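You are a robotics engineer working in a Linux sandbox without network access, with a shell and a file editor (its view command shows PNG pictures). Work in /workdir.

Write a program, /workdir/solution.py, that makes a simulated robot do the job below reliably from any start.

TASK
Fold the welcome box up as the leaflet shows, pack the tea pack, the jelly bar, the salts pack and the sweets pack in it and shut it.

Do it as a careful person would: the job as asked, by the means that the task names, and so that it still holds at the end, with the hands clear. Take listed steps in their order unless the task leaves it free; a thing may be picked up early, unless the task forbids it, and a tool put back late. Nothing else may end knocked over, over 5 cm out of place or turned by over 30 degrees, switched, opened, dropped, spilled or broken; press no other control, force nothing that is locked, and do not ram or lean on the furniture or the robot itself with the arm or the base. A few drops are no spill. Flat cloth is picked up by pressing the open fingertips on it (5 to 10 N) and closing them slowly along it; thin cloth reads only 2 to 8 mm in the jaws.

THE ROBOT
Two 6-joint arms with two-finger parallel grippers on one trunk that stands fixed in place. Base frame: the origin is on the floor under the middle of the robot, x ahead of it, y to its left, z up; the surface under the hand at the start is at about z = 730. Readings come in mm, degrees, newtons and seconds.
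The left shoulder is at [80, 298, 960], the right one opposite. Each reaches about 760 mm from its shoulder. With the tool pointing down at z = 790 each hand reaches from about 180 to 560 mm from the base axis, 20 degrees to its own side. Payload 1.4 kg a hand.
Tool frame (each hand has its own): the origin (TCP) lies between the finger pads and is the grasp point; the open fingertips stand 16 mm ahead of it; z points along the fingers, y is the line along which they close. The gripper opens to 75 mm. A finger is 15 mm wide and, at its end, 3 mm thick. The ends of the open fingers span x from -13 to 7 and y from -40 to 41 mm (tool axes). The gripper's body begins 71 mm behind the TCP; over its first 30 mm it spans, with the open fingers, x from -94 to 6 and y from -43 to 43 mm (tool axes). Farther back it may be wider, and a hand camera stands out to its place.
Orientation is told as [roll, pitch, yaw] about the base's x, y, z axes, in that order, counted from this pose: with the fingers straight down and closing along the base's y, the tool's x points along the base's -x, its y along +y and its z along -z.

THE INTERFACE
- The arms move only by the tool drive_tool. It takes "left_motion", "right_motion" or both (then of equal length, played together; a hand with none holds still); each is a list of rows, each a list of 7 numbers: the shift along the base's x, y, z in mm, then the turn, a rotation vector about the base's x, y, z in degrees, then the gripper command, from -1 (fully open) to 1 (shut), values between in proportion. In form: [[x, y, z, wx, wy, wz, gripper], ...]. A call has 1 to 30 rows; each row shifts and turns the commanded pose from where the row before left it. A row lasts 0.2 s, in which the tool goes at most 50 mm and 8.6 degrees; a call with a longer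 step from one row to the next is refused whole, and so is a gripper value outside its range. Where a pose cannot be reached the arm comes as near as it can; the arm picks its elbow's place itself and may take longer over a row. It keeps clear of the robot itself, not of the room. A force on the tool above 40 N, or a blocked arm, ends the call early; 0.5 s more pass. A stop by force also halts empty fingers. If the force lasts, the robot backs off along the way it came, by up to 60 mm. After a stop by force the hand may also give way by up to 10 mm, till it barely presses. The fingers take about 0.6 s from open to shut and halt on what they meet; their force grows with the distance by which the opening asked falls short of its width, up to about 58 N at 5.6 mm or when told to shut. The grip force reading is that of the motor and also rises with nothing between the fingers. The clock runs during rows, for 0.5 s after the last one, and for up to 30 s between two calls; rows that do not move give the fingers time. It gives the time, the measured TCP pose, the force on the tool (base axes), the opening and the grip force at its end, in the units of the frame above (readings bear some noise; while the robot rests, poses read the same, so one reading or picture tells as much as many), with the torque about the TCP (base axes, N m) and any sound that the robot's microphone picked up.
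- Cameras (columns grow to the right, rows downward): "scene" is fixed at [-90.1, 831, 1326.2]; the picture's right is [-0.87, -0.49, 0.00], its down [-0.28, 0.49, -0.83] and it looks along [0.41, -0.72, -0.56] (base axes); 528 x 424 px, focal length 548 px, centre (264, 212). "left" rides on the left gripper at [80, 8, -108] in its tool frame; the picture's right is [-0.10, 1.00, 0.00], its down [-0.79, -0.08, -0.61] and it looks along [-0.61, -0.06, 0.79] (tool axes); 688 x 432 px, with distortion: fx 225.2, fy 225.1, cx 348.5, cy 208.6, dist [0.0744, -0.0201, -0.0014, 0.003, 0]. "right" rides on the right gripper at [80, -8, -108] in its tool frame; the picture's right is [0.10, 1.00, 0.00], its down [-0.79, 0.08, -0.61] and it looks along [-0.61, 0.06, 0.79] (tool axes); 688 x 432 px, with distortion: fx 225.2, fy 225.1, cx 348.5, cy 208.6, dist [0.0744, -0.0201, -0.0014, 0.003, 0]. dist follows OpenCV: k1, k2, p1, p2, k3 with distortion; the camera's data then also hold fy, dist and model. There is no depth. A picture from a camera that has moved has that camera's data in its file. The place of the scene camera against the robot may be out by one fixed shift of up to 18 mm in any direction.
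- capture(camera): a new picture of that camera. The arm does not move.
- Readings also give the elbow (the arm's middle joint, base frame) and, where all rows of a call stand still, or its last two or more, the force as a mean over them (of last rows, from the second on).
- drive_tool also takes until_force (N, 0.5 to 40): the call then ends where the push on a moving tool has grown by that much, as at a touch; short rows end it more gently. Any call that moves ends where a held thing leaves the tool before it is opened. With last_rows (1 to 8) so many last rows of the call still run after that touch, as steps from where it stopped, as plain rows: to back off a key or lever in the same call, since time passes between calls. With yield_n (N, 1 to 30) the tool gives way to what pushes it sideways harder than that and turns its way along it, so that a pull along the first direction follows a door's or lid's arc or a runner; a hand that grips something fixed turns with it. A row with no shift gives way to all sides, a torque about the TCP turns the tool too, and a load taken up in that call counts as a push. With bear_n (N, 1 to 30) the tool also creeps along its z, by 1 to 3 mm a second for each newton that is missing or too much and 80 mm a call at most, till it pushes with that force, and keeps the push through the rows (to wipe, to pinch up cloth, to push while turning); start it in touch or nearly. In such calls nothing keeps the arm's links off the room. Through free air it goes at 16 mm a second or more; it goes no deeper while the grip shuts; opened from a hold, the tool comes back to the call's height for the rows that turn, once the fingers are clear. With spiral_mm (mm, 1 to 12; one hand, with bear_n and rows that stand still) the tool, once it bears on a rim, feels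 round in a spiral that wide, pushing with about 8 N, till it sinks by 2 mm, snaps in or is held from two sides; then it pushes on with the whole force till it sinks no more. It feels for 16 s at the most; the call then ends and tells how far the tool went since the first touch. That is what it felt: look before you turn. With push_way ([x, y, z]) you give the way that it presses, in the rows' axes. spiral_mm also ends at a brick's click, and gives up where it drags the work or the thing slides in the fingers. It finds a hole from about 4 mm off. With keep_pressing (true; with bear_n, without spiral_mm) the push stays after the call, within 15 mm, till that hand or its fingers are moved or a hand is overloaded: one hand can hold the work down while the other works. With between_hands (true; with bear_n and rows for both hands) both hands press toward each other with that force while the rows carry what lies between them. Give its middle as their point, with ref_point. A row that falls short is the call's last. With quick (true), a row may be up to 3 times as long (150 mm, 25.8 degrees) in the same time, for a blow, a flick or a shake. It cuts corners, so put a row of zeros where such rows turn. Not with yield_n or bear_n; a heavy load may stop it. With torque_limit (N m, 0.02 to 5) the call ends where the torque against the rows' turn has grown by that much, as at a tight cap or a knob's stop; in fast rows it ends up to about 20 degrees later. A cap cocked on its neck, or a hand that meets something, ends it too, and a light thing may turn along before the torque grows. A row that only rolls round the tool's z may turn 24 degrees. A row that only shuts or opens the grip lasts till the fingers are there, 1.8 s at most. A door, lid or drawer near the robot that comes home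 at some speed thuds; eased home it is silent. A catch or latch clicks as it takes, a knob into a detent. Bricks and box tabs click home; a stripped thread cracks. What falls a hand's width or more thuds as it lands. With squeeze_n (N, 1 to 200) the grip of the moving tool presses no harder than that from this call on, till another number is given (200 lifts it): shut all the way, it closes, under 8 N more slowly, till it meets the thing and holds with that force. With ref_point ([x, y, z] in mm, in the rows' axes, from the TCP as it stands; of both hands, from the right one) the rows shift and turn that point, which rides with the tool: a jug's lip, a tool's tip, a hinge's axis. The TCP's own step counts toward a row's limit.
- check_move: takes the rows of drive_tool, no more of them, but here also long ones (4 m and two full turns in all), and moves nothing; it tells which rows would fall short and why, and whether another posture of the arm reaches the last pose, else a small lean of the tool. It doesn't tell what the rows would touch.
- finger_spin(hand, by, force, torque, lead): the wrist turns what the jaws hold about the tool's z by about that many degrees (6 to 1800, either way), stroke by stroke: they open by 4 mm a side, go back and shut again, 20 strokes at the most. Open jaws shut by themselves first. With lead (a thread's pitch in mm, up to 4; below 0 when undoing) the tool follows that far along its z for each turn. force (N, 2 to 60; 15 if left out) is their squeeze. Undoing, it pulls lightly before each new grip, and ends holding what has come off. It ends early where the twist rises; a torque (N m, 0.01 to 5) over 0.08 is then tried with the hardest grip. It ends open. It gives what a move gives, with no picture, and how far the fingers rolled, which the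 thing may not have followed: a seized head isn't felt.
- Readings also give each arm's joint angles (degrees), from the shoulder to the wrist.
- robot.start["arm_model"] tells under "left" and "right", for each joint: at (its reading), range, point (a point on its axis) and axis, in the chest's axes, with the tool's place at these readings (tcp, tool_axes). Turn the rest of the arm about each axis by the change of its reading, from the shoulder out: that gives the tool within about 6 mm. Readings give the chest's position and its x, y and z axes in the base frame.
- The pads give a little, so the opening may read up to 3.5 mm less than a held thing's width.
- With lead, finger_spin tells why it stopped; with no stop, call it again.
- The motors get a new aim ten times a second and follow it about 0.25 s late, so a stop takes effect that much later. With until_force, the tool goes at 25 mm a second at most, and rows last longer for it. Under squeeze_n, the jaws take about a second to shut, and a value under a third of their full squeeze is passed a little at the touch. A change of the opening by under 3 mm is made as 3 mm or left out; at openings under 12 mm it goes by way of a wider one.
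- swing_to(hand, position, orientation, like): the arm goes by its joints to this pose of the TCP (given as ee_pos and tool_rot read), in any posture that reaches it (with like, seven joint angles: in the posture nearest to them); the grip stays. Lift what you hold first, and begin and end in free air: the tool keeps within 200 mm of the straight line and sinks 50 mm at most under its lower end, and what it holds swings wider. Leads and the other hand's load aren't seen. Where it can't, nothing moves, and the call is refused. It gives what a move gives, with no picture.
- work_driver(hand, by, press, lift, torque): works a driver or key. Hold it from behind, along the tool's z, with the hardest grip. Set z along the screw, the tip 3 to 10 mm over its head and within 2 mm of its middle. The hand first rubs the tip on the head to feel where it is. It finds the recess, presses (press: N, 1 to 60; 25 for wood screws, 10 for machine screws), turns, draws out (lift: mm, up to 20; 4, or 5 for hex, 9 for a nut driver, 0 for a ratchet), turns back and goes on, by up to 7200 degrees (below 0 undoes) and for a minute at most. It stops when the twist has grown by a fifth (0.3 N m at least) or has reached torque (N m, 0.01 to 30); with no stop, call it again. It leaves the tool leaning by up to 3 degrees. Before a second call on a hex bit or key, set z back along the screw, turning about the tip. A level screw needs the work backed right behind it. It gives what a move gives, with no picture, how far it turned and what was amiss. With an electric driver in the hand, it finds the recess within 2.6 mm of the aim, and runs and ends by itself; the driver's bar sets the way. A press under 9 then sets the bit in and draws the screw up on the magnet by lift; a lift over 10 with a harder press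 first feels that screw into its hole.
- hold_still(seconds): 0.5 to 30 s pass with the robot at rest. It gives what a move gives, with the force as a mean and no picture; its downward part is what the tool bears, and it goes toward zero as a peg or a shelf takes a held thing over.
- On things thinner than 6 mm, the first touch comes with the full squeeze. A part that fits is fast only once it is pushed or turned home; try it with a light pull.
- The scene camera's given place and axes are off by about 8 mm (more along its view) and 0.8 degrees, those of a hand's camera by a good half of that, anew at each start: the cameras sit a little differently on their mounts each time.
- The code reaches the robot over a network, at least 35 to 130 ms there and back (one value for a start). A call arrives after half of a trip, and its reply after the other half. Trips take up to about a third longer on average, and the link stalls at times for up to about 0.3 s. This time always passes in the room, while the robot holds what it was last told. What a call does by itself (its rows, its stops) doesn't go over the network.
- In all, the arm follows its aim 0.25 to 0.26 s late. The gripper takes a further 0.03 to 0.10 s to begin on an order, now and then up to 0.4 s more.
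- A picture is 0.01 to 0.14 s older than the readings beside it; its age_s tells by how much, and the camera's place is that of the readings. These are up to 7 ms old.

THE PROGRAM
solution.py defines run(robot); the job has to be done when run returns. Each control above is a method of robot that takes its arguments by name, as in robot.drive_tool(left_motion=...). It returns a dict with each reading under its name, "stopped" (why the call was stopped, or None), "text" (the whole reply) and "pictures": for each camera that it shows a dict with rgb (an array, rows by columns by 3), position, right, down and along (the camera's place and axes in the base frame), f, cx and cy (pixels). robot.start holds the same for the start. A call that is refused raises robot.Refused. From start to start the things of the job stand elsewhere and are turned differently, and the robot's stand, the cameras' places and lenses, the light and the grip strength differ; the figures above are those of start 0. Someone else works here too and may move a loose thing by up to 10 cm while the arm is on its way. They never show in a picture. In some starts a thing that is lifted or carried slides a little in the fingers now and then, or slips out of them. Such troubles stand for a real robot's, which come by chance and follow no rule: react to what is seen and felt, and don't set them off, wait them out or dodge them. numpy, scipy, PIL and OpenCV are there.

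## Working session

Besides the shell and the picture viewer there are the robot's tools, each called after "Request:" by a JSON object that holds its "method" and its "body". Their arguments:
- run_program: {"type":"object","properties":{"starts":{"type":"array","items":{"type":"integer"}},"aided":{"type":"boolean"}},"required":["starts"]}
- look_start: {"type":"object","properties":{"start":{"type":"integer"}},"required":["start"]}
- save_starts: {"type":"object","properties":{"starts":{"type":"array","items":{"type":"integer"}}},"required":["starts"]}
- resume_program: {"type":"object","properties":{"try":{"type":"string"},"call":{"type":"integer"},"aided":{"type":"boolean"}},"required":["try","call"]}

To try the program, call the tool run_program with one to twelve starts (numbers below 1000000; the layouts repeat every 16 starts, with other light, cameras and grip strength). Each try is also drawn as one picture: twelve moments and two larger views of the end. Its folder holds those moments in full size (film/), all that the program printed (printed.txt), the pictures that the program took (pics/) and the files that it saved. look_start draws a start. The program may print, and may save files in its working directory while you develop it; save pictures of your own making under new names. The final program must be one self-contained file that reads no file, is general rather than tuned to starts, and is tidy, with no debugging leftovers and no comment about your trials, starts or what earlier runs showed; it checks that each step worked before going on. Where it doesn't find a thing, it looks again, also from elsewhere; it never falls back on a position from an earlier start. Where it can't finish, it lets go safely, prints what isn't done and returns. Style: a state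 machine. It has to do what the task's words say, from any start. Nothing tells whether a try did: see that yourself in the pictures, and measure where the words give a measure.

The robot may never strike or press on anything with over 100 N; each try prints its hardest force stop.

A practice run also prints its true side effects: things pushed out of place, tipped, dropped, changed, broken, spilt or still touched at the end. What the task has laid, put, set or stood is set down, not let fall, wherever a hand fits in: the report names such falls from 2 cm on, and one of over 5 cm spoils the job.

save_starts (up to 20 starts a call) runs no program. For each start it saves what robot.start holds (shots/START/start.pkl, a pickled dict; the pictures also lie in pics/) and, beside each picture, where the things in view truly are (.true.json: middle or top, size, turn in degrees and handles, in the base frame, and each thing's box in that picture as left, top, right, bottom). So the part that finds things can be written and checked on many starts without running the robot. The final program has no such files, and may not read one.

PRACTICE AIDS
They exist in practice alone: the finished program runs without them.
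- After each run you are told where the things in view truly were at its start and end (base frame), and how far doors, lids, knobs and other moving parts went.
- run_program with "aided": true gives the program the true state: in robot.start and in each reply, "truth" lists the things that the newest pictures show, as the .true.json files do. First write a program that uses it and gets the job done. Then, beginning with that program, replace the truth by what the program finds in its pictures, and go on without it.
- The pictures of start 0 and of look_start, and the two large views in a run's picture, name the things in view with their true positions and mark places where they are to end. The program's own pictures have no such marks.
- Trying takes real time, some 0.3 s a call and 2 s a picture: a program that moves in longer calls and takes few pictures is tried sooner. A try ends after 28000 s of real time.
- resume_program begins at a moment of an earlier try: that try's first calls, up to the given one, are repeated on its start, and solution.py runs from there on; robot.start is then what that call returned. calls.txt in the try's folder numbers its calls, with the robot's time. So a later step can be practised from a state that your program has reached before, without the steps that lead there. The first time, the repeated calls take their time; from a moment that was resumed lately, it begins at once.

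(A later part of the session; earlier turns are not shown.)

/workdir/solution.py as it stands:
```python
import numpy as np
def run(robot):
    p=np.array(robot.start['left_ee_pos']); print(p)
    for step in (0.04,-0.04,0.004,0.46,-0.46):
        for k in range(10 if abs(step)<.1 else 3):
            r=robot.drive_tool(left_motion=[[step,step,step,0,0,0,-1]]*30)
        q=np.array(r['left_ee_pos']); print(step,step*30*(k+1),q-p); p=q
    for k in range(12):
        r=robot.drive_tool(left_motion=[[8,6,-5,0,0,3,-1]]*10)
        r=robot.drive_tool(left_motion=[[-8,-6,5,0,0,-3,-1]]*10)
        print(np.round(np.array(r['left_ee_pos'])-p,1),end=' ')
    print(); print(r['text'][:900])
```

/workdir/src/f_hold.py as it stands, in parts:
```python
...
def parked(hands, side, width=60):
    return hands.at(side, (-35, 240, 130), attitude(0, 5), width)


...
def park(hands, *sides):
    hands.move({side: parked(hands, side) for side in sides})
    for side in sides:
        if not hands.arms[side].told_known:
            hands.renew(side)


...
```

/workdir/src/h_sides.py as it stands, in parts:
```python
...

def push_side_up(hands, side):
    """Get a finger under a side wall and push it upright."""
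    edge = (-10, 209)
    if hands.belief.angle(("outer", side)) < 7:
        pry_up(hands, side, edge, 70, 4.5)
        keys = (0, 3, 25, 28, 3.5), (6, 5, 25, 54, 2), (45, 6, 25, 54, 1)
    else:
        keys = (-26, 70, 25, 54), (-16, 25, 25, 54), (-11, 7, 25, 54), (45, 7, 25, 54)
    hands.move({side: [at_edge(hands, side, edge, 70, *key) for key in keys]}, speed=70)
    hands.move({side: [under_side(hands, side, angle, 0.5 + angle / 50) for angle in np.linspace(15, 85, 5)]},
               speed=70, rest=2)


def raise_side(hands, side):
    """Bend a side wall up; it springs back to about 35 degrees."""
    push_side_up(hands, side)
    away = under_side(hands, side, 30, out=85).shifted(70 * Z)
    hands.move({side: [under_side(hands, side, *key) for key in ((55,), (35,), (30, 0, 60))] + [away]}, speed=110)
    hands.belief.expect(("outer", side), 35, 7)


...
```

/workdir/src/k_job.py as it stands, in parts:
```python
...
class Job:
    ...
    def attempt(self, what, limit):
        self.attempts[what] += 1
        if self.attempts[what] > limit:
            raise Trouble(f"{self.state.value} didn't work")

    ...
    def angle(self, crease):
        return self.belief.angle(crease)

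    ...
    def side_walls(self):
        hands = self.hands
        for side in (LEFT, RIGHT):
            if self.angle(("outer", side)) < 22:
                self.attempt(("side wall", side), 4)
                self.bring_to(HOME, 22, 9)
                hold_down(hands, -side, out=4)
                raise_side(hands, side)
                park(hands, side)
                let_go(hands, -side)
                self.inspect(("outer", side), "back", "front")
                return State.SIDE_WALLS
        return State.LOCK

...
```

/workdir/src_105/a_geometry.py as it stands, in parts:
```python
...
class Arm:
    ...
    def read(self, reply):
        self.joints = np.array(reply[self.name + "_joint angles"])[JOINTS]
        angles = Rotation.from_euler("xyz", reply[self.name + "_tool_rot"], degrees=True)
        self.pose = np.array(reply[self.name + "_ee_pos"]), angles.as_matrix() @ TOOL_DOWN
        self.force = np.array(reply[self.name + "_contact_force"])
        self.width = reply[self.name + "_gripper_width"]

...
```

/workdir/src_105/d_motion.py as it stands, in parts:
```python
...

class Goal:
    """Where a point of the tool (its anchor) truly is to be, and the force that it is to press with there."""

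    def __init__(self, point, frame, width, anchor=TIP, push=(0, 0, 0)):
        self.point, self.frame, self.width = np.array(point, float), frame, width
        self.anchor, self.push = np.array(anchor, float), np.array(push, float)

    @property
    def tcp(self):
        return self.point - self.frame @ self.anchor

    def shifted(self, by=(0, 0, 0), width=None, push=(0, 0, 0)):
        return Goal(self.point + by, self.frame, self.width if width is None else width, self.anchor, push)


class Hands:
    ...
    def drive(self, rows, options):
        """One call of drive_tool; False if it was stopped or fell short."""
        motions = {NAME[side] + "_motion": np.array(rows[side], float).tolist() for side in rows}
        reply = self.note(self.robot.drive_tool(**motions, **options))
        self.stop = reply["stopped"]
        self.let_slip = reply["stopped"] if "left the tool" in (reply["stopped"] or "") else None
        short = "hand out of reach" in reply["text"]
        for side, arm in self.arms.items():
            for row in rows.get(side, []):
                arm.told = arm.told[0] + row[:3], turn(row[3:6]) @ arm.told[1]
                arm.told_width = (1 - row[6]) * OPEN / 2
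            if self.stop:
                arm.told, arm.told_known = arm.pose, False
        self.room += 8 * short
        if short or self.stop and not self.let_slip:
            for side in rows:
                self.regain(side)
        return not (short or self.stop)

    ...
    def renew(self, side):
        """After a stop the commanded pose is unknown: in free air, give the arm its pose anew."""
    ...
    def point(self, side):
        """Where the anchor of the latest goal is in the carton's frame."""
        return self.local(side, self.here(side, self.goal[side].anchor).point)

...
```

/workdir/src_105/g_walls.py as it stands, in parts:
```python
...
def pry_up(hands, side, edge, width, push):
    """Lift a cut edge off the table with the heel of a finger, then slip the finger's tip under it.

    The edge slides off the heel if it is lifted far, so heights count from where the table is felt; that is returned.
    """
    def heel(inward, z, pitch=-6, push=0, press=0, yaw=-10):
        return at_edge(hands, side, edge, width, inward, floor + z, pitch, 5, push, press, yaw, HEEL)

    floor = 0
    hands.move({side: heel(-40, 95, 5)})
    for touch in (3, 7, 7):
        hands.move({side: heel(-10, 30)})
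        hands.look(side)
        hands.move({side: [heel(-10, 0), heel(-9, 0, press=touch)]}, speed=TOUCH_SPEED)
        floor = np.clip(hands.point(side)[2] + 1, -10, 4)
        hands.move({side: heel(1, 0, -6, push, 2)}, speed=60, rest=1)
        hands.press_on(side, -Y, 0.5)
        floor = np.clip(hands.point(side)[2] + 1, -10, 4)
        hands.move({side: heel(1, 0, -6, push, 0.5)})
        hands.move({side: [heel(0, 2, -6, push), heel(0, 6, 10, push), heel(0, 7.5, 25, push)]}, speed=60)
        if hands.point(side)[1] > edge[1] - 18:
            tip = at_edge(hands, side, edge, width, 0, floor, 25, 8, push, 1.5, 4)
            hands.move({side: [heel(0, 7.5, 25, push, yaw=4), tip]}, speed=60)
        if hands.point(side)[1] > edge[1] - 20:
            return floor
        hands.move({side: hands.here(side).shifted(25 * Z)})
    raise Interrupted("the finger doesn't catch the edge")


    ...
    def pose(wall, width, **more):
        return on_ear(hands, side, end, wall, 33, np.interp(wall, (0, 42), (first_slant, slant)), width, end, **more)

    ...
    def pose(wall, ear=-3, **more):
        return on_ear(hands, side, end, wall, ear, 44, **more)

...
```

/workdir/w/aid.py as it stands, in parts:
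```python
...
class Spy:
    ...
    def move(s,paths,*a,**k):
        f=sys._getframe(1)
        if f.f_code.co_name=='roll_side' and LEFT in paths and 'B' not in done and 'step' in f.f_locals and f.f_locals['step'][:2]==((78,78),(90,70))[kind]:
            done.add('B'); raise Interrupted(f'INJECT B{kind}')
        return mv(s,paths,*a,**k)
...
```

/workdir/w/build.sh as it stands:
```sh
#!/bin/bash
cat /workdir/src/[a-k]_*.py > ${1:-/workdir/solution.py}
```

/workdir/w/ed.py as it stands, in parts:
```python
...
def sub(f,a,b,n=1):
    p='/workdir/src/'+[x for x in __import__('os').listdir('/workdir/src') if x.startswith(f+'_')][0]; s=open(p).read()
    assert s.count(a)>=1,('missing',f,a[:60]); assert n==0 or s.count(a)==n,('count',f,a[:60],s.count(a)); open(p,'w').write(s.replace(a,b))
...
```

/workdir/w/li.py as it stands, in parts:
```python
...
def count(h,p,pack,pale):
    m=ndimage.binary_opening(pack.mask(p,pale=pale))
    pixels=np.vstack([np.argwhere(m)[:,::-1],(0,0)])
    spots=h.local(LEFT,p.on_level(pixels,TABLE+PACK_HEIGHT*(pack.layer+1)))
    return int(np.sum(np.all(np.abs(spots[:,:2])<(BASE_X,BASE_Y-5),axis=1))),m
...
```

Request:
{"method": "run_program", "body": {"starts": [133], "aided": true}}

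```text
start 133: the program ran to its end; ended at 300 s after 60 calls; force stops 0; side effects: none; picture: runs/108_start133/film.png
truly, at the start (base frame, mm): welcome box middle [357.0, 130.0, 731.0], turned -112.0 degrees; tea pack middle [432.0, 424.0, 738.0], turned 29.0 degrees; welcome box inside top [361.0, 128.0, 732.0], turned -112.0 degrees; jelly bar middle [218.0, 331.0, 738.0], turned -163.0 degrees; salts pack middle [207.0, -199.0, 738.0], turned 61.0 degrees; sweets pack middle [580.0, -103.0, 738.0], turned 108.0 degrees; welcome box right inner wall middle [288.0, -40.0, 731.0], turned to 0.0 degrees (shut 90.0, open 0.0); welcome box right wall top middle [300.0, -12.0, 731.0], turned to 0.0 degrees (shut 90.0, open 0.0); welcome box right outer wall middle [311.0, 17.0, 731.0], turned to -0.0 degrees (shut 90.0, open 0.0); welcome box right front ear middle [237.0, 54.0, 731.0], turned to -0.0 degrees (shut 90.0, open 0.0); welcome box left inner wall middle [426.0, 300.0, 731.0], turned to 0.0 degrees (shut 90.0, open 0.0); welcome box left wall top middle [415.0, 272.0, 731.0], turned to 0.0 degrees (shut 90.0, open 0.0); welcome box right back ear middle [391.0, -8.0, 731.0], turned to 0.0 degrees (shut 90.0, open 0.0); welcome box left front ear middle [324.0, 268.0, 731.0], turned to -0.0 degrees (shut 90.0, open 0.0); welcome box left outer wall middle [403.0, 243.0, 731.0], turned to -0.0 degrees (shut 90.0, open 0.0); welcome box front wall middle [279.0, 162.0, 731.0], turned to 0.0 degrees (shut 90.0, open 0.0)
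truly, at the end (base frame, mm): welcome box middle [357.0, 130.0, 731.0], turned -112.0 degrees; tea pack middle [432.0, 424.0, 738.0], turned 29.0 degrees; welcome box inside top [361.0, 128.0, 732.0], turned -112.0 degrees; jelly bar middle [218.0, 331.0, 738.0], turned -163.0 degrees; salts pack middle [207.0, -199.0, 738.0], turned 61.0 degrees; sweets pack middle [580.0, -103.0, 738.0], turned 108.0 degrees; welcome box right inner wall middle [288.0, -40.0, 731.0], turned to 0.0 degrees (shut 90.0, open 0.0); welcome box right wall top middle [300.0, -12.0, 731.0], turned to 0.0 degrees (shut 90.0, open 0.0); welcome box right outer wall middle [311.0, 17.0, 731.0], turned to -0.0 degrees (shut 90.0, open 0.0); welcome box right front ear middle [237.0, 54.0, 731.0], turned to -0.0 degrees (shut 90.0, open 0.0); welcome box left inner wall middle [426.0, 300.0, 731.0], turned to 0.0 degrees (shut 90.0, open 0.0); welcome box left wall top middle [415.0, 272.0, 731.0], turned to 0.0 degrees (shut 90.0, open 0.0); welcome box right back ear middle [391.0, -8.0, 731.0], turned to 0.0 degrees (shut 90.0, open 0.0); welcome box left front ear middle [324.0, 268.0, 731.0], turned to -0.0 degrees (shut 90.0, open 0.0); welcome box left outer wall middle [403.0, 243.0, 731.0], turned to -0.0 degrees (shut 90.0, open 0.0); welcome box front wall middle [279.0, 162.0, 731.0], turned to 0.0 degrees (shut 90.0, open 0.0)
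truly, parts that move: welcome box right inner wall turns from 90 (shut) to 0 (open) degrees: 0 at the start, 0 to 0 on the way, 0 at the end; welcome box right wall top turns from 90 (shut) to 0 (open) degrees: 0 at the start, 0 to 0 on the way, 0 at the end; welcome box right outer wall turns from 90 (shut) to 0 (open) degrees: -0 at the start, -0 to -0 on the way, -0 at the end; welcome box right front ear turns from 90 (shut) to 0 (open) degrees: -0 at the start, -0 to -0 on the way, -0 at the end; welcome box left inner wall turns from 90 (shut) to 0 (open) degrees: 0 at the start, 0 to 0 on the way, 0 at the end; welcome box left wall top turns from 90 (shut) to 0 (open) degrees: 0 at the start, 0 to 0 on the way, 0 at the end; welcome box right back ear turns from 90 (shut) to 0 (open) degrees: 0 at the start, 0 to 0 on the way, 0 at the end; welcome box left front ear turns from 90 (shut) to 0 (open) degrees: -0 at the start, -0 to -0 on the way, -0 at the end
[375.9 369.2 942. ]
0.04 12.0 [-0.1  0.2  0. ]
-0.04 -12.0 [0. 0. 0.]
0.004 1.2 [0. 0. 0.]
0.46 41.400000000000006 [44.3 43.8 45.4]
-0.46 -41.400000000000006 [-44.1 -42.6 -46.7]
[ 0.3 -0.4 -0.1] [ 0.7 -1.   0.5] [ 1.  -1.   0.4] [-1.6 -0.5 -0.4] [ 1.1 -0.4 -0.2] [-0.4 -1.3 -0.7] [-0.6  0.8  0.4] [ 1.  -0.4 -0.4] [ 0.6 -0.2  0.9] [-0.3  0.1 -0.6] [ 0.1 -0.8  0.4] [-0.7 -0.4  0.2] 
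time_s: 299.9
left_ee_pos: [375.3, 370.2, 940.9]
left_tool_rot: [0.6, 0.2, -0.1]
left_contact_force: [1.0, 1.1, -0.6]
left_wrist_torque: [0.01, -0.01, 0.05]
left_gripper_width: 75.0
left_grasp_force: 0.0
left_joint angles: [-10.8, 21.2, 0.0, 88.2, 70.7, 90.7, -10.9]
left_elbow: [173.8, 322.1, 1206.0]
right_ee_pos: [272.9, -17.4, 941.4]
right_tool_rot: [-0.1, -0.1, 0.0]
right_contact_force: [0.3, 0.4, -1.1]
right_wrist_torque: [-0.01, -0.05, -0.01]
right_gripper_width: 75.0
right_grasp_force: 0.1
right_joint angles: [47.8, 24.7, 0.0, 83.1, 72.2, 90.2, 47.8]
right_elbow: [148.0, -203.0, 1200.1]
left joints allow a turn about the tool's z of: [110.0, -130.0]
chest position: [-0.1, 0.1, 960.1]
chest axes: [[1.0, 0.0, 0.0], [0.0, 1.0, 0.0], [0.0, 0.0, 1.0]]
```

```bash
cd /workdir; python3 - <<'EOF'
import sys; sys.path.insert(0,'w')
from ed import *
sub('d','''class Goal:
''','''def rounded(rows):
    """Rows as the robot takes them, to 0.1 mm and 0.01 degrees, each making up for the rounding of the one before."""
    rows, grain = np.array(rows, float), np.repeat((0.1, 0.01), 3)
    rows[:, :6] = np.diff(np.round(np.cumsum(rows[:, :6], axis=0) / grain), axis=0, prepend=0) * grain
    return rows.tolist()


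class Goal:
''')
sub('d','''        motions = {NAME[side] + "_motion": np.array(rows[side], float).tolist() for side in rows}
''','''        rows = {side: rounded(rows[side]) for side in rows}
        motions = {NAME[side] + "_motion": rows[side] for side in rows}
''')
sub('f','''    hands.move({side: parked(hands, side) for side in sides})
    for side in sides:
        if not hands.arms[side].told_known:
            hands.renew(side)
''','''    """Go clear of the carton; in free air, an arm comes to rest about where it was told to."""
    hands.move({side: parked(hands, side) for side in sides})
    for side in sides:
        arm = hands.arms[side]
        arm.told = 0.8 * arm.told[0] + 0.2 * arm.pose[0], arm.told[1]
        if not arm.told_known:
            hands.renew(side)
''')
sub('g','for touch in (3, 7, 7):','for touch, spare in ((3, 1), (7, 0.5), (7, -1)):')
s=open('src/g_walls.py').read(); assert s.count('hands.point(side)[2] + 1, -10, 4)')==2
open('src/g_walls.py','w').write(s.replace('hands.point(side)[2] + 1, -10, 4)','hands.point(side)[2] + spare, -10, 4)'))
sub('h','''def push_side_up(hands, side):
    """Get a finger under a side wall and push it upright."""
    edge = (-10, 209)
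    if hands.belief.angle(("outer", side)) < 7:''','''def push_side_up(hands, side, flat=False):
    """Get a finger under a side wall and push it upright."""
    edge = (-10, 209)
    if flat:''')
sub('h','''def raise_side(hands, side):
    """Bend a side wall up; it springs back to about 35 degrees."""
    push_side_up(hands, side)''','''def raise_side(hands, side, flat_below=7):
    """Bend a side wall up; it springs back to about 35 degrees."""
    push_side_up(hands, side, hands.belief.angle(("outer", side)) < flat_below)''')
sub('k','''self.attempt(("side wall", side), 4)''','''self.attempt(("side wall", side), 6)''')
sub('k','''                raise_side(hands, side)
                park(hands, side)''','''                raise_side(hands, side, 15 if self.attempts["side wall", side] % 2 else 7)
                park(hands, side)''')
EOF
grep -n '!!' runs/107_start139/out.txt | cut -c1-250; grep -h '!!' runs/107_start1[3-5]*/out.txt runs/107_start129/out.txt | cut -c1-120; grep -c 'pry_up:30' runs/107*/out.txt runs/105*/out.txt | sed 's/.*start//; s/.out.txt//' | tr '\n' ' '; grep -h 'shove:113' runs/107*/out.txt | wc -l
```

```text
333:!! 347 roll_side:177 stopped in row 2 (right hand): the held thing left the tool; the comma (0 0 0) (0 -1 -1) 
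355:!! 370 release_pinch:114  (0 -1 0) (-3 1 9) row 1 (row 1: the arm can't take that pose from this posture; short by 0.0 mm and 3.0 degrees)
!! 136 lift_by_ear:70 stopped in row 16 (right hand): the held thing left the tool; the comm (0 0 -1) (1 0 1) 
!! 161 lift_by_ear:70 stopped in row 16 (right hand): the held thing left the tool; the comm (0 0 -1) (1 0 -1) 
!! 457 stow:131 stopped in row 1 (left hand): the held thing left the tool; the comman (0 0 -1) (1 0 0) 
!! 347 roll_side:177 stopped in row 2 (right hand): the held thing left the tool; the comma (0 0 0) (0 -1 -1) 
!! 370 release_pinch:114  (0 -1 0) (-3 1 9) row 1 (row 1: the arm can't take that pose from this posture; short by 0.0 m
!! 147 lift_by_ear:70 stopped in row 17 (right hand): the held thing left the tool; the comm (1 0 0) (0 1 0) 
!! 25 set_aside:112 stopped in row 7 (left hand): the held thing left the tool; the comman (0 0 0) (0 0 0) 
!! 122 lift_by_ear:70 stopped in row 16 (right hand): the held thing left the tool; the comm (1 -1 0) (0 0 -1) 
!! 141 lift_by_ear:71 stopped in row 3 (right hand): the held thing left the tool; the comma (0 1 0) (0 0 1) 
!! 141 lift_by_ear:71 stopped in row 3 (right hand): the held thing left the tool; the comma (1 0 0) (0 0 1) 
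!! 167 lift_by_ear:70 stopped in row 16 (right hand): the held thing left the tool; the comm (1 0 0) (0 -1 0) 
!! 136 lift_by_ear:71 stopped in row 3 (right hand): the held thing left the tool; the comma (-1 0 0) (0 -1 0) 
129:4 131:4 132:4 133:7 134:4 139:5 140:5 141:4 142:4 152:4 153:4 159:6 118:7 120:5 121:5 122:4 123:0 124:5 126:4 130:4 135:4 136:4 137:4 143:4 18
```

```bash
cd /workdir; cp -r src src_109; bash w/build.sh; cp solution.py w/sol_109.py; wc -l solution.py; awk 'length>120' solution.py | head; python3 -c "
import solution as s
print(s.rounded([[0.46,0.04,0,1.234,0,0,-1]]*4+[[0,0,0,0,0,0,1]]))"
```

```text
2220 solution.py
[[0.5, 0.0, 0.0, 1.23, 0.0, 0.0, -1.0], [0.4, 0.1, 0.0, 1.24, 0.0, 0.0, -1.0], [0.5, 0.0, 0.0, 1.23, 0.0, 0.0, -1.0], [0.4, 0.1, 0.0, 1.24, 0.0, 0.0, -1.0], [0.0, 0.0, 0.0, 0.0, 0.0, 0.0, 1.0]]
```

Request:
{"method": "run_program", "body": {"starts": [144,145,146,147,148,149,150,151,154,155,156,158]}}

```text
start 144: the program ran to its end; ended at 855 s after 544 calls; force stops 0; side effects: none; picture: runs/109_start144/film.png
truly, at the start (base frame, mm): welcome box middle [411.0, 125.0, 731.0], turned -92.0 degrees; tea pack middle [513.0, 364.0, 738.0], turned 137.0 degrees; welcome box inside top [415.0, 125.0, 732.0], turned -92.0 degrees; jelly bar middle [364.0, 502.0, 738.0], turned -44.0 degrees; salts pack middle [617.0, -112.0, 738.0], turned -129.0 degrees; sweets pack middle [275.0, -58.0, 738.0], turned 57.0 degrees; welcome box left inner wall middle [419.0, 308.0, 731.0], turned to 0.0 degrees (shut 90.0, open 0.0); welcome box left front ear middle [333.0, 244.0, 731.0], turned to -0.0 degrees (shut 90.0, open 0.0); welcome box left wall top middle [417.0, 277.0, 731.0], turned to 0.0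 degrees (shut 90.0, open 0.0); welcome box right inner wall middle [403.0, -58.0, 731.0], turned to 0.0 degrees (shut 90.0, open 0.0); welcome box left outer wall middle [416.0, 247.0, 731.0], turned to -0.0 degrees (shut 90.0, open 0.0); welcome box right wall top middle [405.0, -28.0, 731.0], turned to 0.0 degrees (shut 90.0, open 0.0)
truly, at the end (base frame, mm): welcome box right outer wall middle [366.0, -97.0, 760.0], turned to 89.5 degrees (shut 90.0, open 0.0); welcome box right wall top middle [366.0, -95.0, 788.0], turned to 89.5 degrees (shut 90.0, open 0.0); welcome box left outer wall middle [382.0, 89.0, 760.0], turned to 89.5 degrees (shut 90.0, open 0.0); welcome box left wall top middle [382.0, 87.0, 788.0], turned to 87.2 degrees (shut 90.0, open 0.0); welcome box right inner wall middle [367.0, -92.0, 760.0], turned to 90.2 degrees (shut 90.0, open 0.0); welcome box left inner wall middle [382.0, 84.0, 760.0], turned to 92.5 degrees (shut 90.0, open 0.0); welcome box left lid wing middle [380.0, 79.0, 765.0], turned to 94.8 degrees (shut 90.0, open 0.0); welcome box tuck flap middle [320.0, 1.0, 758.0], turned to 88.7 degrees (shut 90.0, open 0.0); welcome box front wall middle [318.0, 1.0, 759.0], turned to 89.2 degrees (shut 90.0, open 0.0); welcome box lid middle [374.0, -4.0, 786.0], turned to 90.9 degrees (shut 90.0, open 0.0); welcome box leaflet middle [796.0, 111.0, 863.0], turned -82.0 degrees
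truly, parts that move: welcome box left inner wall turns from 90 (shut) to 0 (open) degrees: 0 at the start, 0 to 103.1 on the way, 92.5 at the end; welcome box left front ear turns from 90 (shut) to 0 (open) degrees: -0 at the start, -1.2 to 150.6 on the way, 89.5 at the end; welcome box left wall top turns from 90 (shut) to 0 (open) degrees: 0 at the start, -0.4 to 101.8 on the way, 87.2 at the end; welcome box right inner wall turns from 90 (shut) to 0 (open) degrees: 0 at the start, 0 to 109.8 on the way, 90.2 at the end; welcome box left outer wall turns from 90 (shut) to 0 (open) degrees: -0 at the start, -0 to 90.5 on the way, 89.5 at the end; welcome box right wall top turns from 90 (shut) to 0 (open) degrees: 0 at the start, -0.1 to 98.5 on the way, 89.5 at the end; welcome box front wall turns from 90 (shut) to 0 (open) degrees: 0 at the start, 0 to 143.1 on the way, 89.2 at the end; welcome box back wall turns from 90 (shut) to 0 (open) degrees: -0 at the start, -0 to 142.3 on the way, 91.2 at the end

start 145: the program ran to its end; ended at 846 s after 510 calls; force stops 0; side effects: none; picture: runs/109_start145/film.png
truly, at the start (base frame, mm): welcome box middle [313.0, 71.0, 731.0], turned -111.0 degrees; tea pack middle [283.0, 348.0, 738.0], turned 120.0 degrees; welcome box inside top [317.0, 70.0, 732.0], turned -111.0 degrees; jelly bar middle [399.0, 442.0, 738.0], turned -157.0 degrees; salts pack middle [315.0, -234.0, 738.0], turned -178.0 degrees; sweets pack middle [516.0, -223.0, 738.0], turned 165.0 degrees; welcome box right back ear middle [348.0, -67.0, 731.0], turned to 0.0 degrees (shut 90.0, open 0.0); welcome box left inner wall middle [380.0, 242.0, 731.0], turned to 0.0 degrees (shut 90.0, open 0.0);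 welcome box right outer wall middle [269.0, -42.0, 731.0], turned to -0.0 degrees (shut 90.0, open 0.0); welcome box right wall top middle [257.0, -71.0, 731.0], turned to 0.0 degrees (shut 90.0, open 0.0); welcome box left wall top middle [369.0, 213.0, 731.0], turned to 0.0 degrees (shut 90.0, open 0.0); welcome box right inner wall middle [246.0, -99.0, 731.0], turned to 0.0 degrees (shut 90.0, open 0.0); welcome box right lid wing middle [432.0, -90.0, 731.0], turned to 0.0 degrees (shut 90.0, open 0.0); welcome box left outer wall middle [358.0, 185.0, 731.0], turned to -0.0 degrees (shut 90.0, open 0.0); welcome box left front ear middle [278.0, 209.0, 731.0], turned to -0.0 degrees (shut 90.0, open 0.0); welcome box back wall middle [392.0, 40.0, 731.0], turned to -0.0 degrees (shut 90.0, open 0.0)
truly, at the end (base frame, mm): welcome box left outer wall middle [378.0, 95.0, 760.0], turned to 89.5 degrees (shut 90.0, open 0.0); welcome box left wall top middle [377.0, 93.0, 788.0], turned to 88.2 degrees (shut 90.0, open 0.0); welcome box right outer wall middle [354.0, -91.0, 760.0], turned to 89.5 degrees (shut 90.0, open 0.0); welcome box right wall top middle [354.0, -88.0, 788.0], turned to 88.7 degrees (shut 90.0, open 0.0); welcome box left inner wall middle [377.0, 90.0, 760.0], turned to 91.4 degrees (shut 90.0, open 0.0); welcome box right inner wall middle [354.0, -86.0, 760.0], turned to 90.8 degrees (shut 90.0, open 0.0); welcome box right lid wing middle [354.0, -80.0, 765.0], turned to 95.0 degrees (shut 90.0, open 0.0); welcome box front wall middle [310.0, 9.0, 759.0], turned to 89.3 degrees (shut 90.0, open 0.0); welcome box lid middle [366.0, 2.0, 786.0], turned to 91.0 degrees (shut 90.0, open 0.0); welcome box back wall middle [421.0,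 -5.0, 760.0], turned to 91.2 degrees (shut 90.0, open 0.0); welcome box leaflet middle [699.0, 199.0, 863.0], turned -71.0 degrees
truly, parts that move: welcome box right back ear turns from 90 (shut) to 0 (open) degrees: 0 at the start, -3.6 to 143.8 on the way, 89.5 at the end; welcome box left inner wall turns from 90 (shut) to 0 (open) degrees: 0 at the start, 0 to 109.3 on the way, 91.4 at the end; welcome box right outer wall turns from 90 (shut) to 0 (open) degrees: -0 at the start, -0.7 to 90.5 on the way, 89.5 at the end; welcome box right wall top turns from 90 (shut) to 0 (open) degrees: 0 at the start, -0.4 to 100.4 on the way, 88.7 at the end; welcome box left wall top turns from 90 (shut) to 0 (open) degrees: 0 at the start, -0.2 to 101.2 on the way, 88.2 at the end; welcome box right inner wall turns from 90 (shut) to 0 (open) degrees: 0 at the start, -0.1 to 107.2 on the way, 90.8 at the end; welcome box right lid wing turns from 90 (shut) to 0 (open) degrees: 0 at the start, -30.9 to 167.5 on the way, 95 at the end; welcome box left outer wall turns from 90 (shut) to 0 (open) degrees: -0 at the start, -0.1 to 90.5 on the way, 89.5 at the end

start 146: the program ran to its end; ended at 861 s after 528 calls; force stops 0; side effects: none; picture: runs/109_start146/film.png
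truly, at the start (base frame, mm): welcome box middle [398.0, 131.0, 731.0], turned -99.0 degrees; tea pack middle [239.0, 445.0, 738.0], turned 133.0 degrees; welcome box inside top [402.0, 131.0, 732.0], turned -99.0 degrees; jelly bar middle [400.0, 489.0, 738.0], turned 78.0 degrees; salts pack middle [558.0, -172.0, 738.0], turned 18.0 degrees; sweets pack middle [467.0, -122.0, 738.0], turned -171.0 degrees; welcome box right front ear middle [299.0, 30.0, 731.0], turned to -0.0 degrees (shut 90.0, open 0.0); welcome box left inner wall middle [426.0, 312.0, 731.0], turned to 0.0 degrees (shut 90.0, open 0.0); welcome box right wall top middle [375.0, -20.0, 731.0], turned to 0.0 degrees (shut 90.0, open 0.0); welcome box right outer wall middle [380.0, 11.0, 731.0], turned to -0.0 degrees (shut 90.0, open 0.0); welcome box right inner wall middle [370.0, -50.0, 731.0], turned to 0.0 degrees (shut 90.0, open 0.0); welcome box left wall top middle [421.0, 282.0, 731.0], turned to 0.0 degrees (shut 90.0, open 0.0); welcome box left front ear middle [334.0, 258.0, 731.0], turned to -0.0 degrees (shut 90.0, open 0.0); welcome box left outer wall middle [417.0, 252.0, 731.0], turned to -0.0 degrees (shut 90.0, open 0.0); welcome box front wall middle [315.0, 144.0, 731.0], turned to 0.0 degrees (shut 90.0, open 0.0); welcome box right back ear middle [462.0, 5.0, 731.0], turned to 0.0 degrees (shut 90.0, open 0.0)
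truly, at the end (base frame, mm): welcome box right outer wall middle [370.0, -97.0, 760.0], turned to 89.5 degrees (shut 90.0, open 0.0); welcome box right wall top middle [371.0, -95.0, 788.0], turned to 89.1 degrees (shut 90.0, open 0.0); welcome box left outer wall middle [374.0, 90.0, 760.0], turned to 89.5 degrees (shut 90.0, open 0.0); welcome box left wall top middle [374.0, 88.0, 788.0], turned to 87.6 degrees (shut 90.0, open 0.0); welcome box right inner wall middle [371.0, -92.0, 760.0], turned to 90.5 degrees (shut 90.0, open 0.0); welcome box left inner wall middle [374.0, 85.0, 760.0], turned to 92.0 degrees (shut 90.0, open 0.0); welcome box right lid wing middle [370.0, -86.0, 765.0], turned to 95.8 degrees (shut 90.0, open 0.0); welcome box front wall middle [316.0, -3.0, 759.0], turned to 89.1 degrees (shut 90.0, open 0.0); welcome box lid middle [372.0, -4.0, 786.0], turned to 90.9 degrees (shut 90.0, open 0.0); welcome box leaflet middle [775.0, 226.0, 863.0], turned -90.0 degrees
truly, parts that move: welcome box right front ear turns from 90 (shut) to 0 (open) degrees: -0 at the start, -5.2 to 145.9 on the way, 89.5 at the end; welcome box left inner wall turns from 90 (shut) to 0 (open) degrees: 0 at the start, 0 to 107.8 on the way, 92 at the end; welcome box right wall top turns from 90 (shut) to 0 (open) degrees: 0 at the start, -1.2 to 103.7 on the way, 89.1 at the end; welcome box right outer wall turns from 90 (shut) to 0 (open) degrees: -0 at the start, -3.9 to 90.5 on the way, 89.5 at the end; welcome box right inner wall turns from 90 (shut) to 0 (open) degrees: 0 at the start, -1 to 109 on the way, 90.5 at the end; welcome box left wall top turns from 90 (shut) to 0 (open) degrees: 0 at the start, -0.2 to 101 on the way, 87.6 at the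 end; welcome box left front ear turns from 90 (shut) to 0 (open) degrees: -0 at the start, -1.1 to 153.7 on the way, 89.5 at the end; welcome box left outer wall turns from 90 (shut) to 0 (open) degrees: -0 at the start, -0 to 90.5 on the way, 89.5 at the end

start 147: the program ran to its end; ended at 839 s after 524 calls; force stops 0; side effects: none; picture: runs/109_start147/film.png
truly, at the start (base frame, mm): welcome box middle [357.0, 155.0, 731.0], turned -121.0 degrees; tea pack middle [338.0, 512.0, 738.0], turned 96.0 degrees; welcome box inside top [360.0, 153.0, 732.0], turned -121.0 degrees; jelly bar middle [487.0, 358.0, 740.0], turned -106.0 degrees; salts pack middle [529.0, -125.0, 738.0], turned -167.0 degrees; sweets pack middle [302.0, -233.0, 738.0], turned 163.0 degrees; welcome box left front ear middle [345.0, 297.0, 731.0], turned to -0.0 degrees (shut 90.0, open 0.0); welcome box front wall middle [284.0, 198.0, 731.0], turned to 0.0 degrees (shut 90.0, open 0.0); welcome box left outer wall middle [419.0, 260.0, 731.0], turned to -0.0 degrees (shut 90.0, open 0.0); welcome box left wall top middle [435.0, 286.0, 731.0], turned to -0.0 degrees (shut 90.0, open 0.0); welcome box left inner wall middle [451.0, 312.0, 731.0], turned to -0.0 degrees (shut 90.0, open 0.0); welcome box right front ear middle [226.0, 98.0, 731.0], turned to -0.0 degrees (shut 90.0, open 0.0); welcome box left back ear middle [487.0, 212.0, 731.0], turned to 0.0 degrees (shut 90.0, open 0.0); welcome box back wall middle [429.0, 112.0, 731.0], turned to -0.0 degrees (shut 90.0, open 0.0); welcome box right outer wall middle [294.0, 50.0, 731.0], turned to -0.0 degrees (shut 90.0, open 0.0); welcome box right wall top middle [278.0, 24.0, 731.0],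 turned to 0.0 degrees (shut 90.0, open 0.0)
truly, at the end (base frame, mm): welcome box right outer wall middle [366.0, -91.0, 760.0], turned to 89.5 degrees (shut 90.0, open 0.0); welcome box right wall top middle [366.0, -89.0, 788.0], turned to 88.5 degrees (shut 90.0, open 0.0); welcome box left outer wall middle [379.0, 95.0, 760.0], turned to 89.5 degrees (shut 90.0, open 0.0); welcome box left wall top middle [379.0, 93.0, 788.0], turned to 88.0 degrees (shut 90.0, open 0.0); welcome box right inner wall middle [366.0, -86.0, 760.0], turned to 91.1 degrees (shut 90.0, open 0.0); welcome box left inner wall middle [379.0, 90.0, 760.0], turned to 91.6 degrees (shut 90.0, open 0.0); welcome box tuck flap middle [318.0, 6.0, 758.0], turned to 88.5 degrees (shut 90.0, open 0.0); welcome box front wall middle [316.0, 6.0, 759.0], turned to 89.3 degrees (shut 90.0, open 0.0); welcome box lid middle [373.0, 2.0, 786.0], turned to 91.1 degrees (shut 90.0, open 0.0); welcome box leaflet middle [765.0, 71.0, 863.0], turned -81.0 degrees
truly, parts that move: welcome box left front ear turns from 90 (shut) to 0 (open) degrees: -0 at the start, -1.2 to 149.3 on the way, 89.5 at the end; welcome box front wall turns from 90 (shut) to 0 (open) degrees: 0 at the start, 0 to 143.2 on the way, 89.3 at the end; welcome box left outer wall turns from 90 (shut) to 0 (open) degrees: -0 at the start, -0.1 to 90.5 on the way, 89.5 at the end; welcome box left wall top turns from 90 (shut) to 0 (open) degrees: -0 at the start, -0.3 to 101 on the way, 88 at the end; welcome box left inner wall turns from 90 (shut) to 0 (open) degrees: -0 at the start, -0 to 105.4 on the way, 91.6 at the end; welcome box right front ear turns from 90 (shut) to 0 (open) degrees: -0 at the start, -5.9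 to 146.3 on the way, 89.5 at the end; welcome box left back ear turns from 90 (shut) to 0 (open) degrees: 0 at the start, -6.5 to 144.2 on the way, 89.5 at the end; welcome box back wall turns from 90 (shut) to 0 (open) degrees: -0 at the start, -0 to 142.3 on the way, 91.1 at the end

start 148: the program ran to its end; ended at 881 s after 537 calls; force stops 0; side effects: none; picture: runs/109_start148/film.png
truly, at the start (base frame, mm): welcome box middle [350.0, -69.0, 731.0], turned -94.0 degrees; tea pack middle [452.0, 247.0, 738.0], turned 178.0 degrees; welcome box inside top [354.0, -69.0, 732.0], turned -94.0 degrees; jelly bar middle [391.0, 353.0, 738.0], turned 121.0 degrees; salts pack middle [450.0, -242.0, 740.0], turned 82.0 degrees; sweets pack middle [369.0, -354.0, 738.0], turned -112.0 degrees; welcome box left wall top middle [360.0, 84.0, 731.0], turned to 0.0 degrees (shut 90.0, open 0.0); welcome box left inner wall middle [362.0, 114.0, 731.0], turned to 0.0 degrees (shut 90.0, open 0.0); welcome box left front ear middle [275.0, 52.0, 731.0], turned to -0.0 degrees (shut 90.0, open 0.0); welcome box left outer wall middle [358.0, 53.0, 731.0], turned to -0.0 degrees (shut 90.0, open 0.0); welcome box right front ear middle [259.0, -178.0, 731.0], turned to -0.0 degrees (shut 90.0, open 0.0); welcome box right outer wall middle [341.0, -190.0, 731.0], turned to 0.0 degrees (shut 90.0, open 0.0); welcome box front wall middle [266.0, -63.0, 731.0], turned to 0.0 degrees (shut 90.0, open 0.0); welcome box right wall top middle [339.0, -221.0, 731.0], turned to 0.0 degrees (shut 90.0, open 0.0); welcome box left back ear middle [440.0, 41.0, 731.0], turned to 0.0 degrees (shut 90.0, open 0.0); welcome box right inner wall middle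 [337.0, -251.0, 731.0], turned to 0.0 degrees (shut 90.0, open 0.0)
truly, at the end (base frame, mm): welcome box left outer wall middle [356.0, 93.0, 760.0], turned to 89.5 degrees (shut 90.0, open 0.0); welcome box left wall top middle [356.0, 90.0, 788.0], turned to 89.2 degrees (shut 90.0, open 0.0); welcome box right outer wall middle [358.0, -94.0, 760.0], turned to 89.5 degrees (shut 90.0, open 0.0); welcome box right wall top middle [358.0, -92.0, 788.0], turned to 88.9 degrees (shut 90.0, open 0.0); welcome box left inner wall middle [356.0, 88.0, 760.0], turned to 90.5 degrees (shut 90.0, open 0.0); welcome box right inner wall middle [358.0, -89.0, 760.0], turned to 90.5 degrees (shut 90.0, open 0.0); welcome box left lid wing middle [355.0, 82.0, 765.0], turned to 94.9 degrees (shut 90.0, open 0.0); welcome box front wall middle [300.0, -1.0, 759.0], turned to 89.1 degrees (shut 90.0, open 0.0); welcome box lid middle [356.0, -1.0, 786.0], turned to 90.9 degrees (shut 90.0, open 0.0)
truly, parts that move: welcome box left wall top turns from 90 (shut) to 0 (open) degrees: 0 at the start, -0.2 to 101.3 on the way, 89.2 at the end; welcome box left inner wall turns from 90 (shut) to 0 (open) degrees: 0 at the start, 0 to 108.3 on the way, 90.5 at the end; welcome box left front ear turns from 90 (shut) to 0 (open) degrees: -0 at the start, -7.5 to 153.4 on the way, 89.5 at the end; welcome box left outer wall turns from 90 (shut) to 0 (open) degrees: -0 at the start, -0 to 90.4 on the way, 89.5 at the end; welcome box right front ear turns from 90 (shut) to 0 (open) degrees: -0 at the start, -3.7 to 141.9 on the way, 89.5 at the end; welcome box right outer wall turns from 90 (shut) to 0 (open) degrees: 0 at the start, -1 to 90.5 on the way, 89.5 at the end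; welcome box front wall turns from 90 (shut) to 0 (open) degrees: 0 at the start, 0 to 141.9 on the way, 89.1 at the end; welcome box right wall top turns from 90 (shut) to 0 (open) degrees: 0 at the start, -0.2 to 95.5 on the way, 88.9 at the end
While packing: the pack isn't in the fingers

start 149: the program ran to its end; ended at 850 s after 532 calls; force stops 0; side effects: none; picture: runs/109_start149/film.png
truly, at the start (base frame, mm): welcome box middle [357.0, 130.0, 731.0], turned -112.0 degrees; tea pack middle [432.0, 424.0, 738.0], turned 29.0 degrees; welcome box inside top [361.0, 128.0, 732.0], turned -112.0 degrees; jelly bar middle [218.0, 331.0, 738.0], turned -163.0 degrees; salts pack middle [207.0, -199.0, 738.0], turned 61.0 degrees; sweets pack middle [580.0, -103.0, 738.0], turned 108.0 degrees; welcome box left front ear middle [324.0, 268.0, 731.0], turned to -0.0 degrees (shut 90.0, open 0.0); welcome box left outer wall middle [403.0, 243.0, 731.0], turned to -0.0 degrees (shut 90.0, open 0.0); welcome box left wall top middle [415.0, 272.0, 731.0], turned to 0.0 degrees (shut 90.0, open 0.0); welcome box left inner wall middle [426.0, 300.0, 731.0], turned to 0.0 degrees (shut 90.0, open 0.0); welcome box right wall top middle [300.0, -12.0, 731.0], turned to 0.0 degrees (shut 90.0, open 0.0); welcome box right inner wall middle [288.0, -40.0, 731.0], turned to 0.0 degrees (shut 90.0, open 0.0); welcome box right outer wall middle [311.0, 17.0, 731.0], turned to -0.0 degrees (shut 90.0, open 0.0); welcome box right front ear middle [237.0, 54.0, 731.0], turned to -0.0 degrees (shut 90.0, open 0.0); welcome box left back ear middle [478.0, 206.0, 731.0], turned to 0.0 degrees (shut 90.0, open 0.0); welcome box front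 wall middle [279.0, 162.0, 731.0], turned to 0.0 degrees (shut 90.0, open 0.0)
truly, at the end (base frame, mm): welcome box left wall top middle [380.0, 96.0, 788.0], turned to 87.5 degrees (shut 90.0, open 0.0); welcome box left outer wall middle [380.0, 99.0, 760.0], turned to 89.5 degrees (shut 90.0, open 0.0); welcome box right outer wall middle [358.0, -87.0, 760.0], turned to 89.5 degrees (shut 90.0, open 0.0); welcome box right wall top middle [358.0, -85.0, 788.0], turned to 90.8 degrees (shut 90.0, open 0.0); welcome box left inner wall middle [379.0, 94.0, 760.0], turned to 92.1 degrees (shut 90.0, open 0.0); welcome box right inner wall middle [358.0, -82.0, 760.0], turned to 88.8 degrees (shut 90.0, open 0.0); welcome box right lid wing middle [358.0, -77.0, 765.0], turned to 94.6 degrees (shut 90.0, open 0.0); welcome box tuck flap middle [315.0, 12.0, 758.0], turned to 88.7 degrees (shut 90.0, open 0.0); welcome box front wall middle [313.0, 12.0, 759.0], turned to 89.1 degrees (shut 90.0, open 0.0); welcome box lid middle [369.0, 6.0, 786.0], turned to 90.9 degrees (shut 90.0, open 0.0); welcome box leaflet middle [767.0, 85.0, 863.0], turned -85.0 degrees
truly, parts that move: welcome box left front ear turns from 90 (shut) to 0 (open) degrees: -0 at the start, -1.1 to 150.1 on the way, 89.5 at the end; welcome box left outer wall turns from 90 (shut) to 0 (open) degrees: -0 at the start, -0 to 90.5 on the way, 89.5 at the end; welcome box left wall top turns from 90 (shut) to 0 (open) degrees: 0 at the start, -0.4 to 101.3 on the way, 87.5 at the end; welcome box left inner wall turns from 90 (shut) to 0 (open) degrees: 0 at the start, 0 to 106.3 on the way, 92.1 at the end; welcome box right wall top turns from 90 (shut) to 0 (open) degrees: 0 at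 the start, -0.2 to 102 on the way, 90.8 at the end; welcome box right inner wall turns from 90 (shut) to 0 (open) degrees: 0 at the start, 0 to 109.3 on the way, 88.8 at the end; welcome box right outer wall turns from 90 (shut) to 0 (open) degrees: -0 at the start, -0.8 to 90.5 on the way, 89.5 at the end; welcome box right front ear turns from 90 (shut) to 0 (open) degrees: -0 at the start, -5.3 to 149.2 on the way, 89.5 at the end

start 150: the program ran to its end; ended at 876 s after 559 calls; force stops 0; side effects: none; picture: runs/109_start150/film.png
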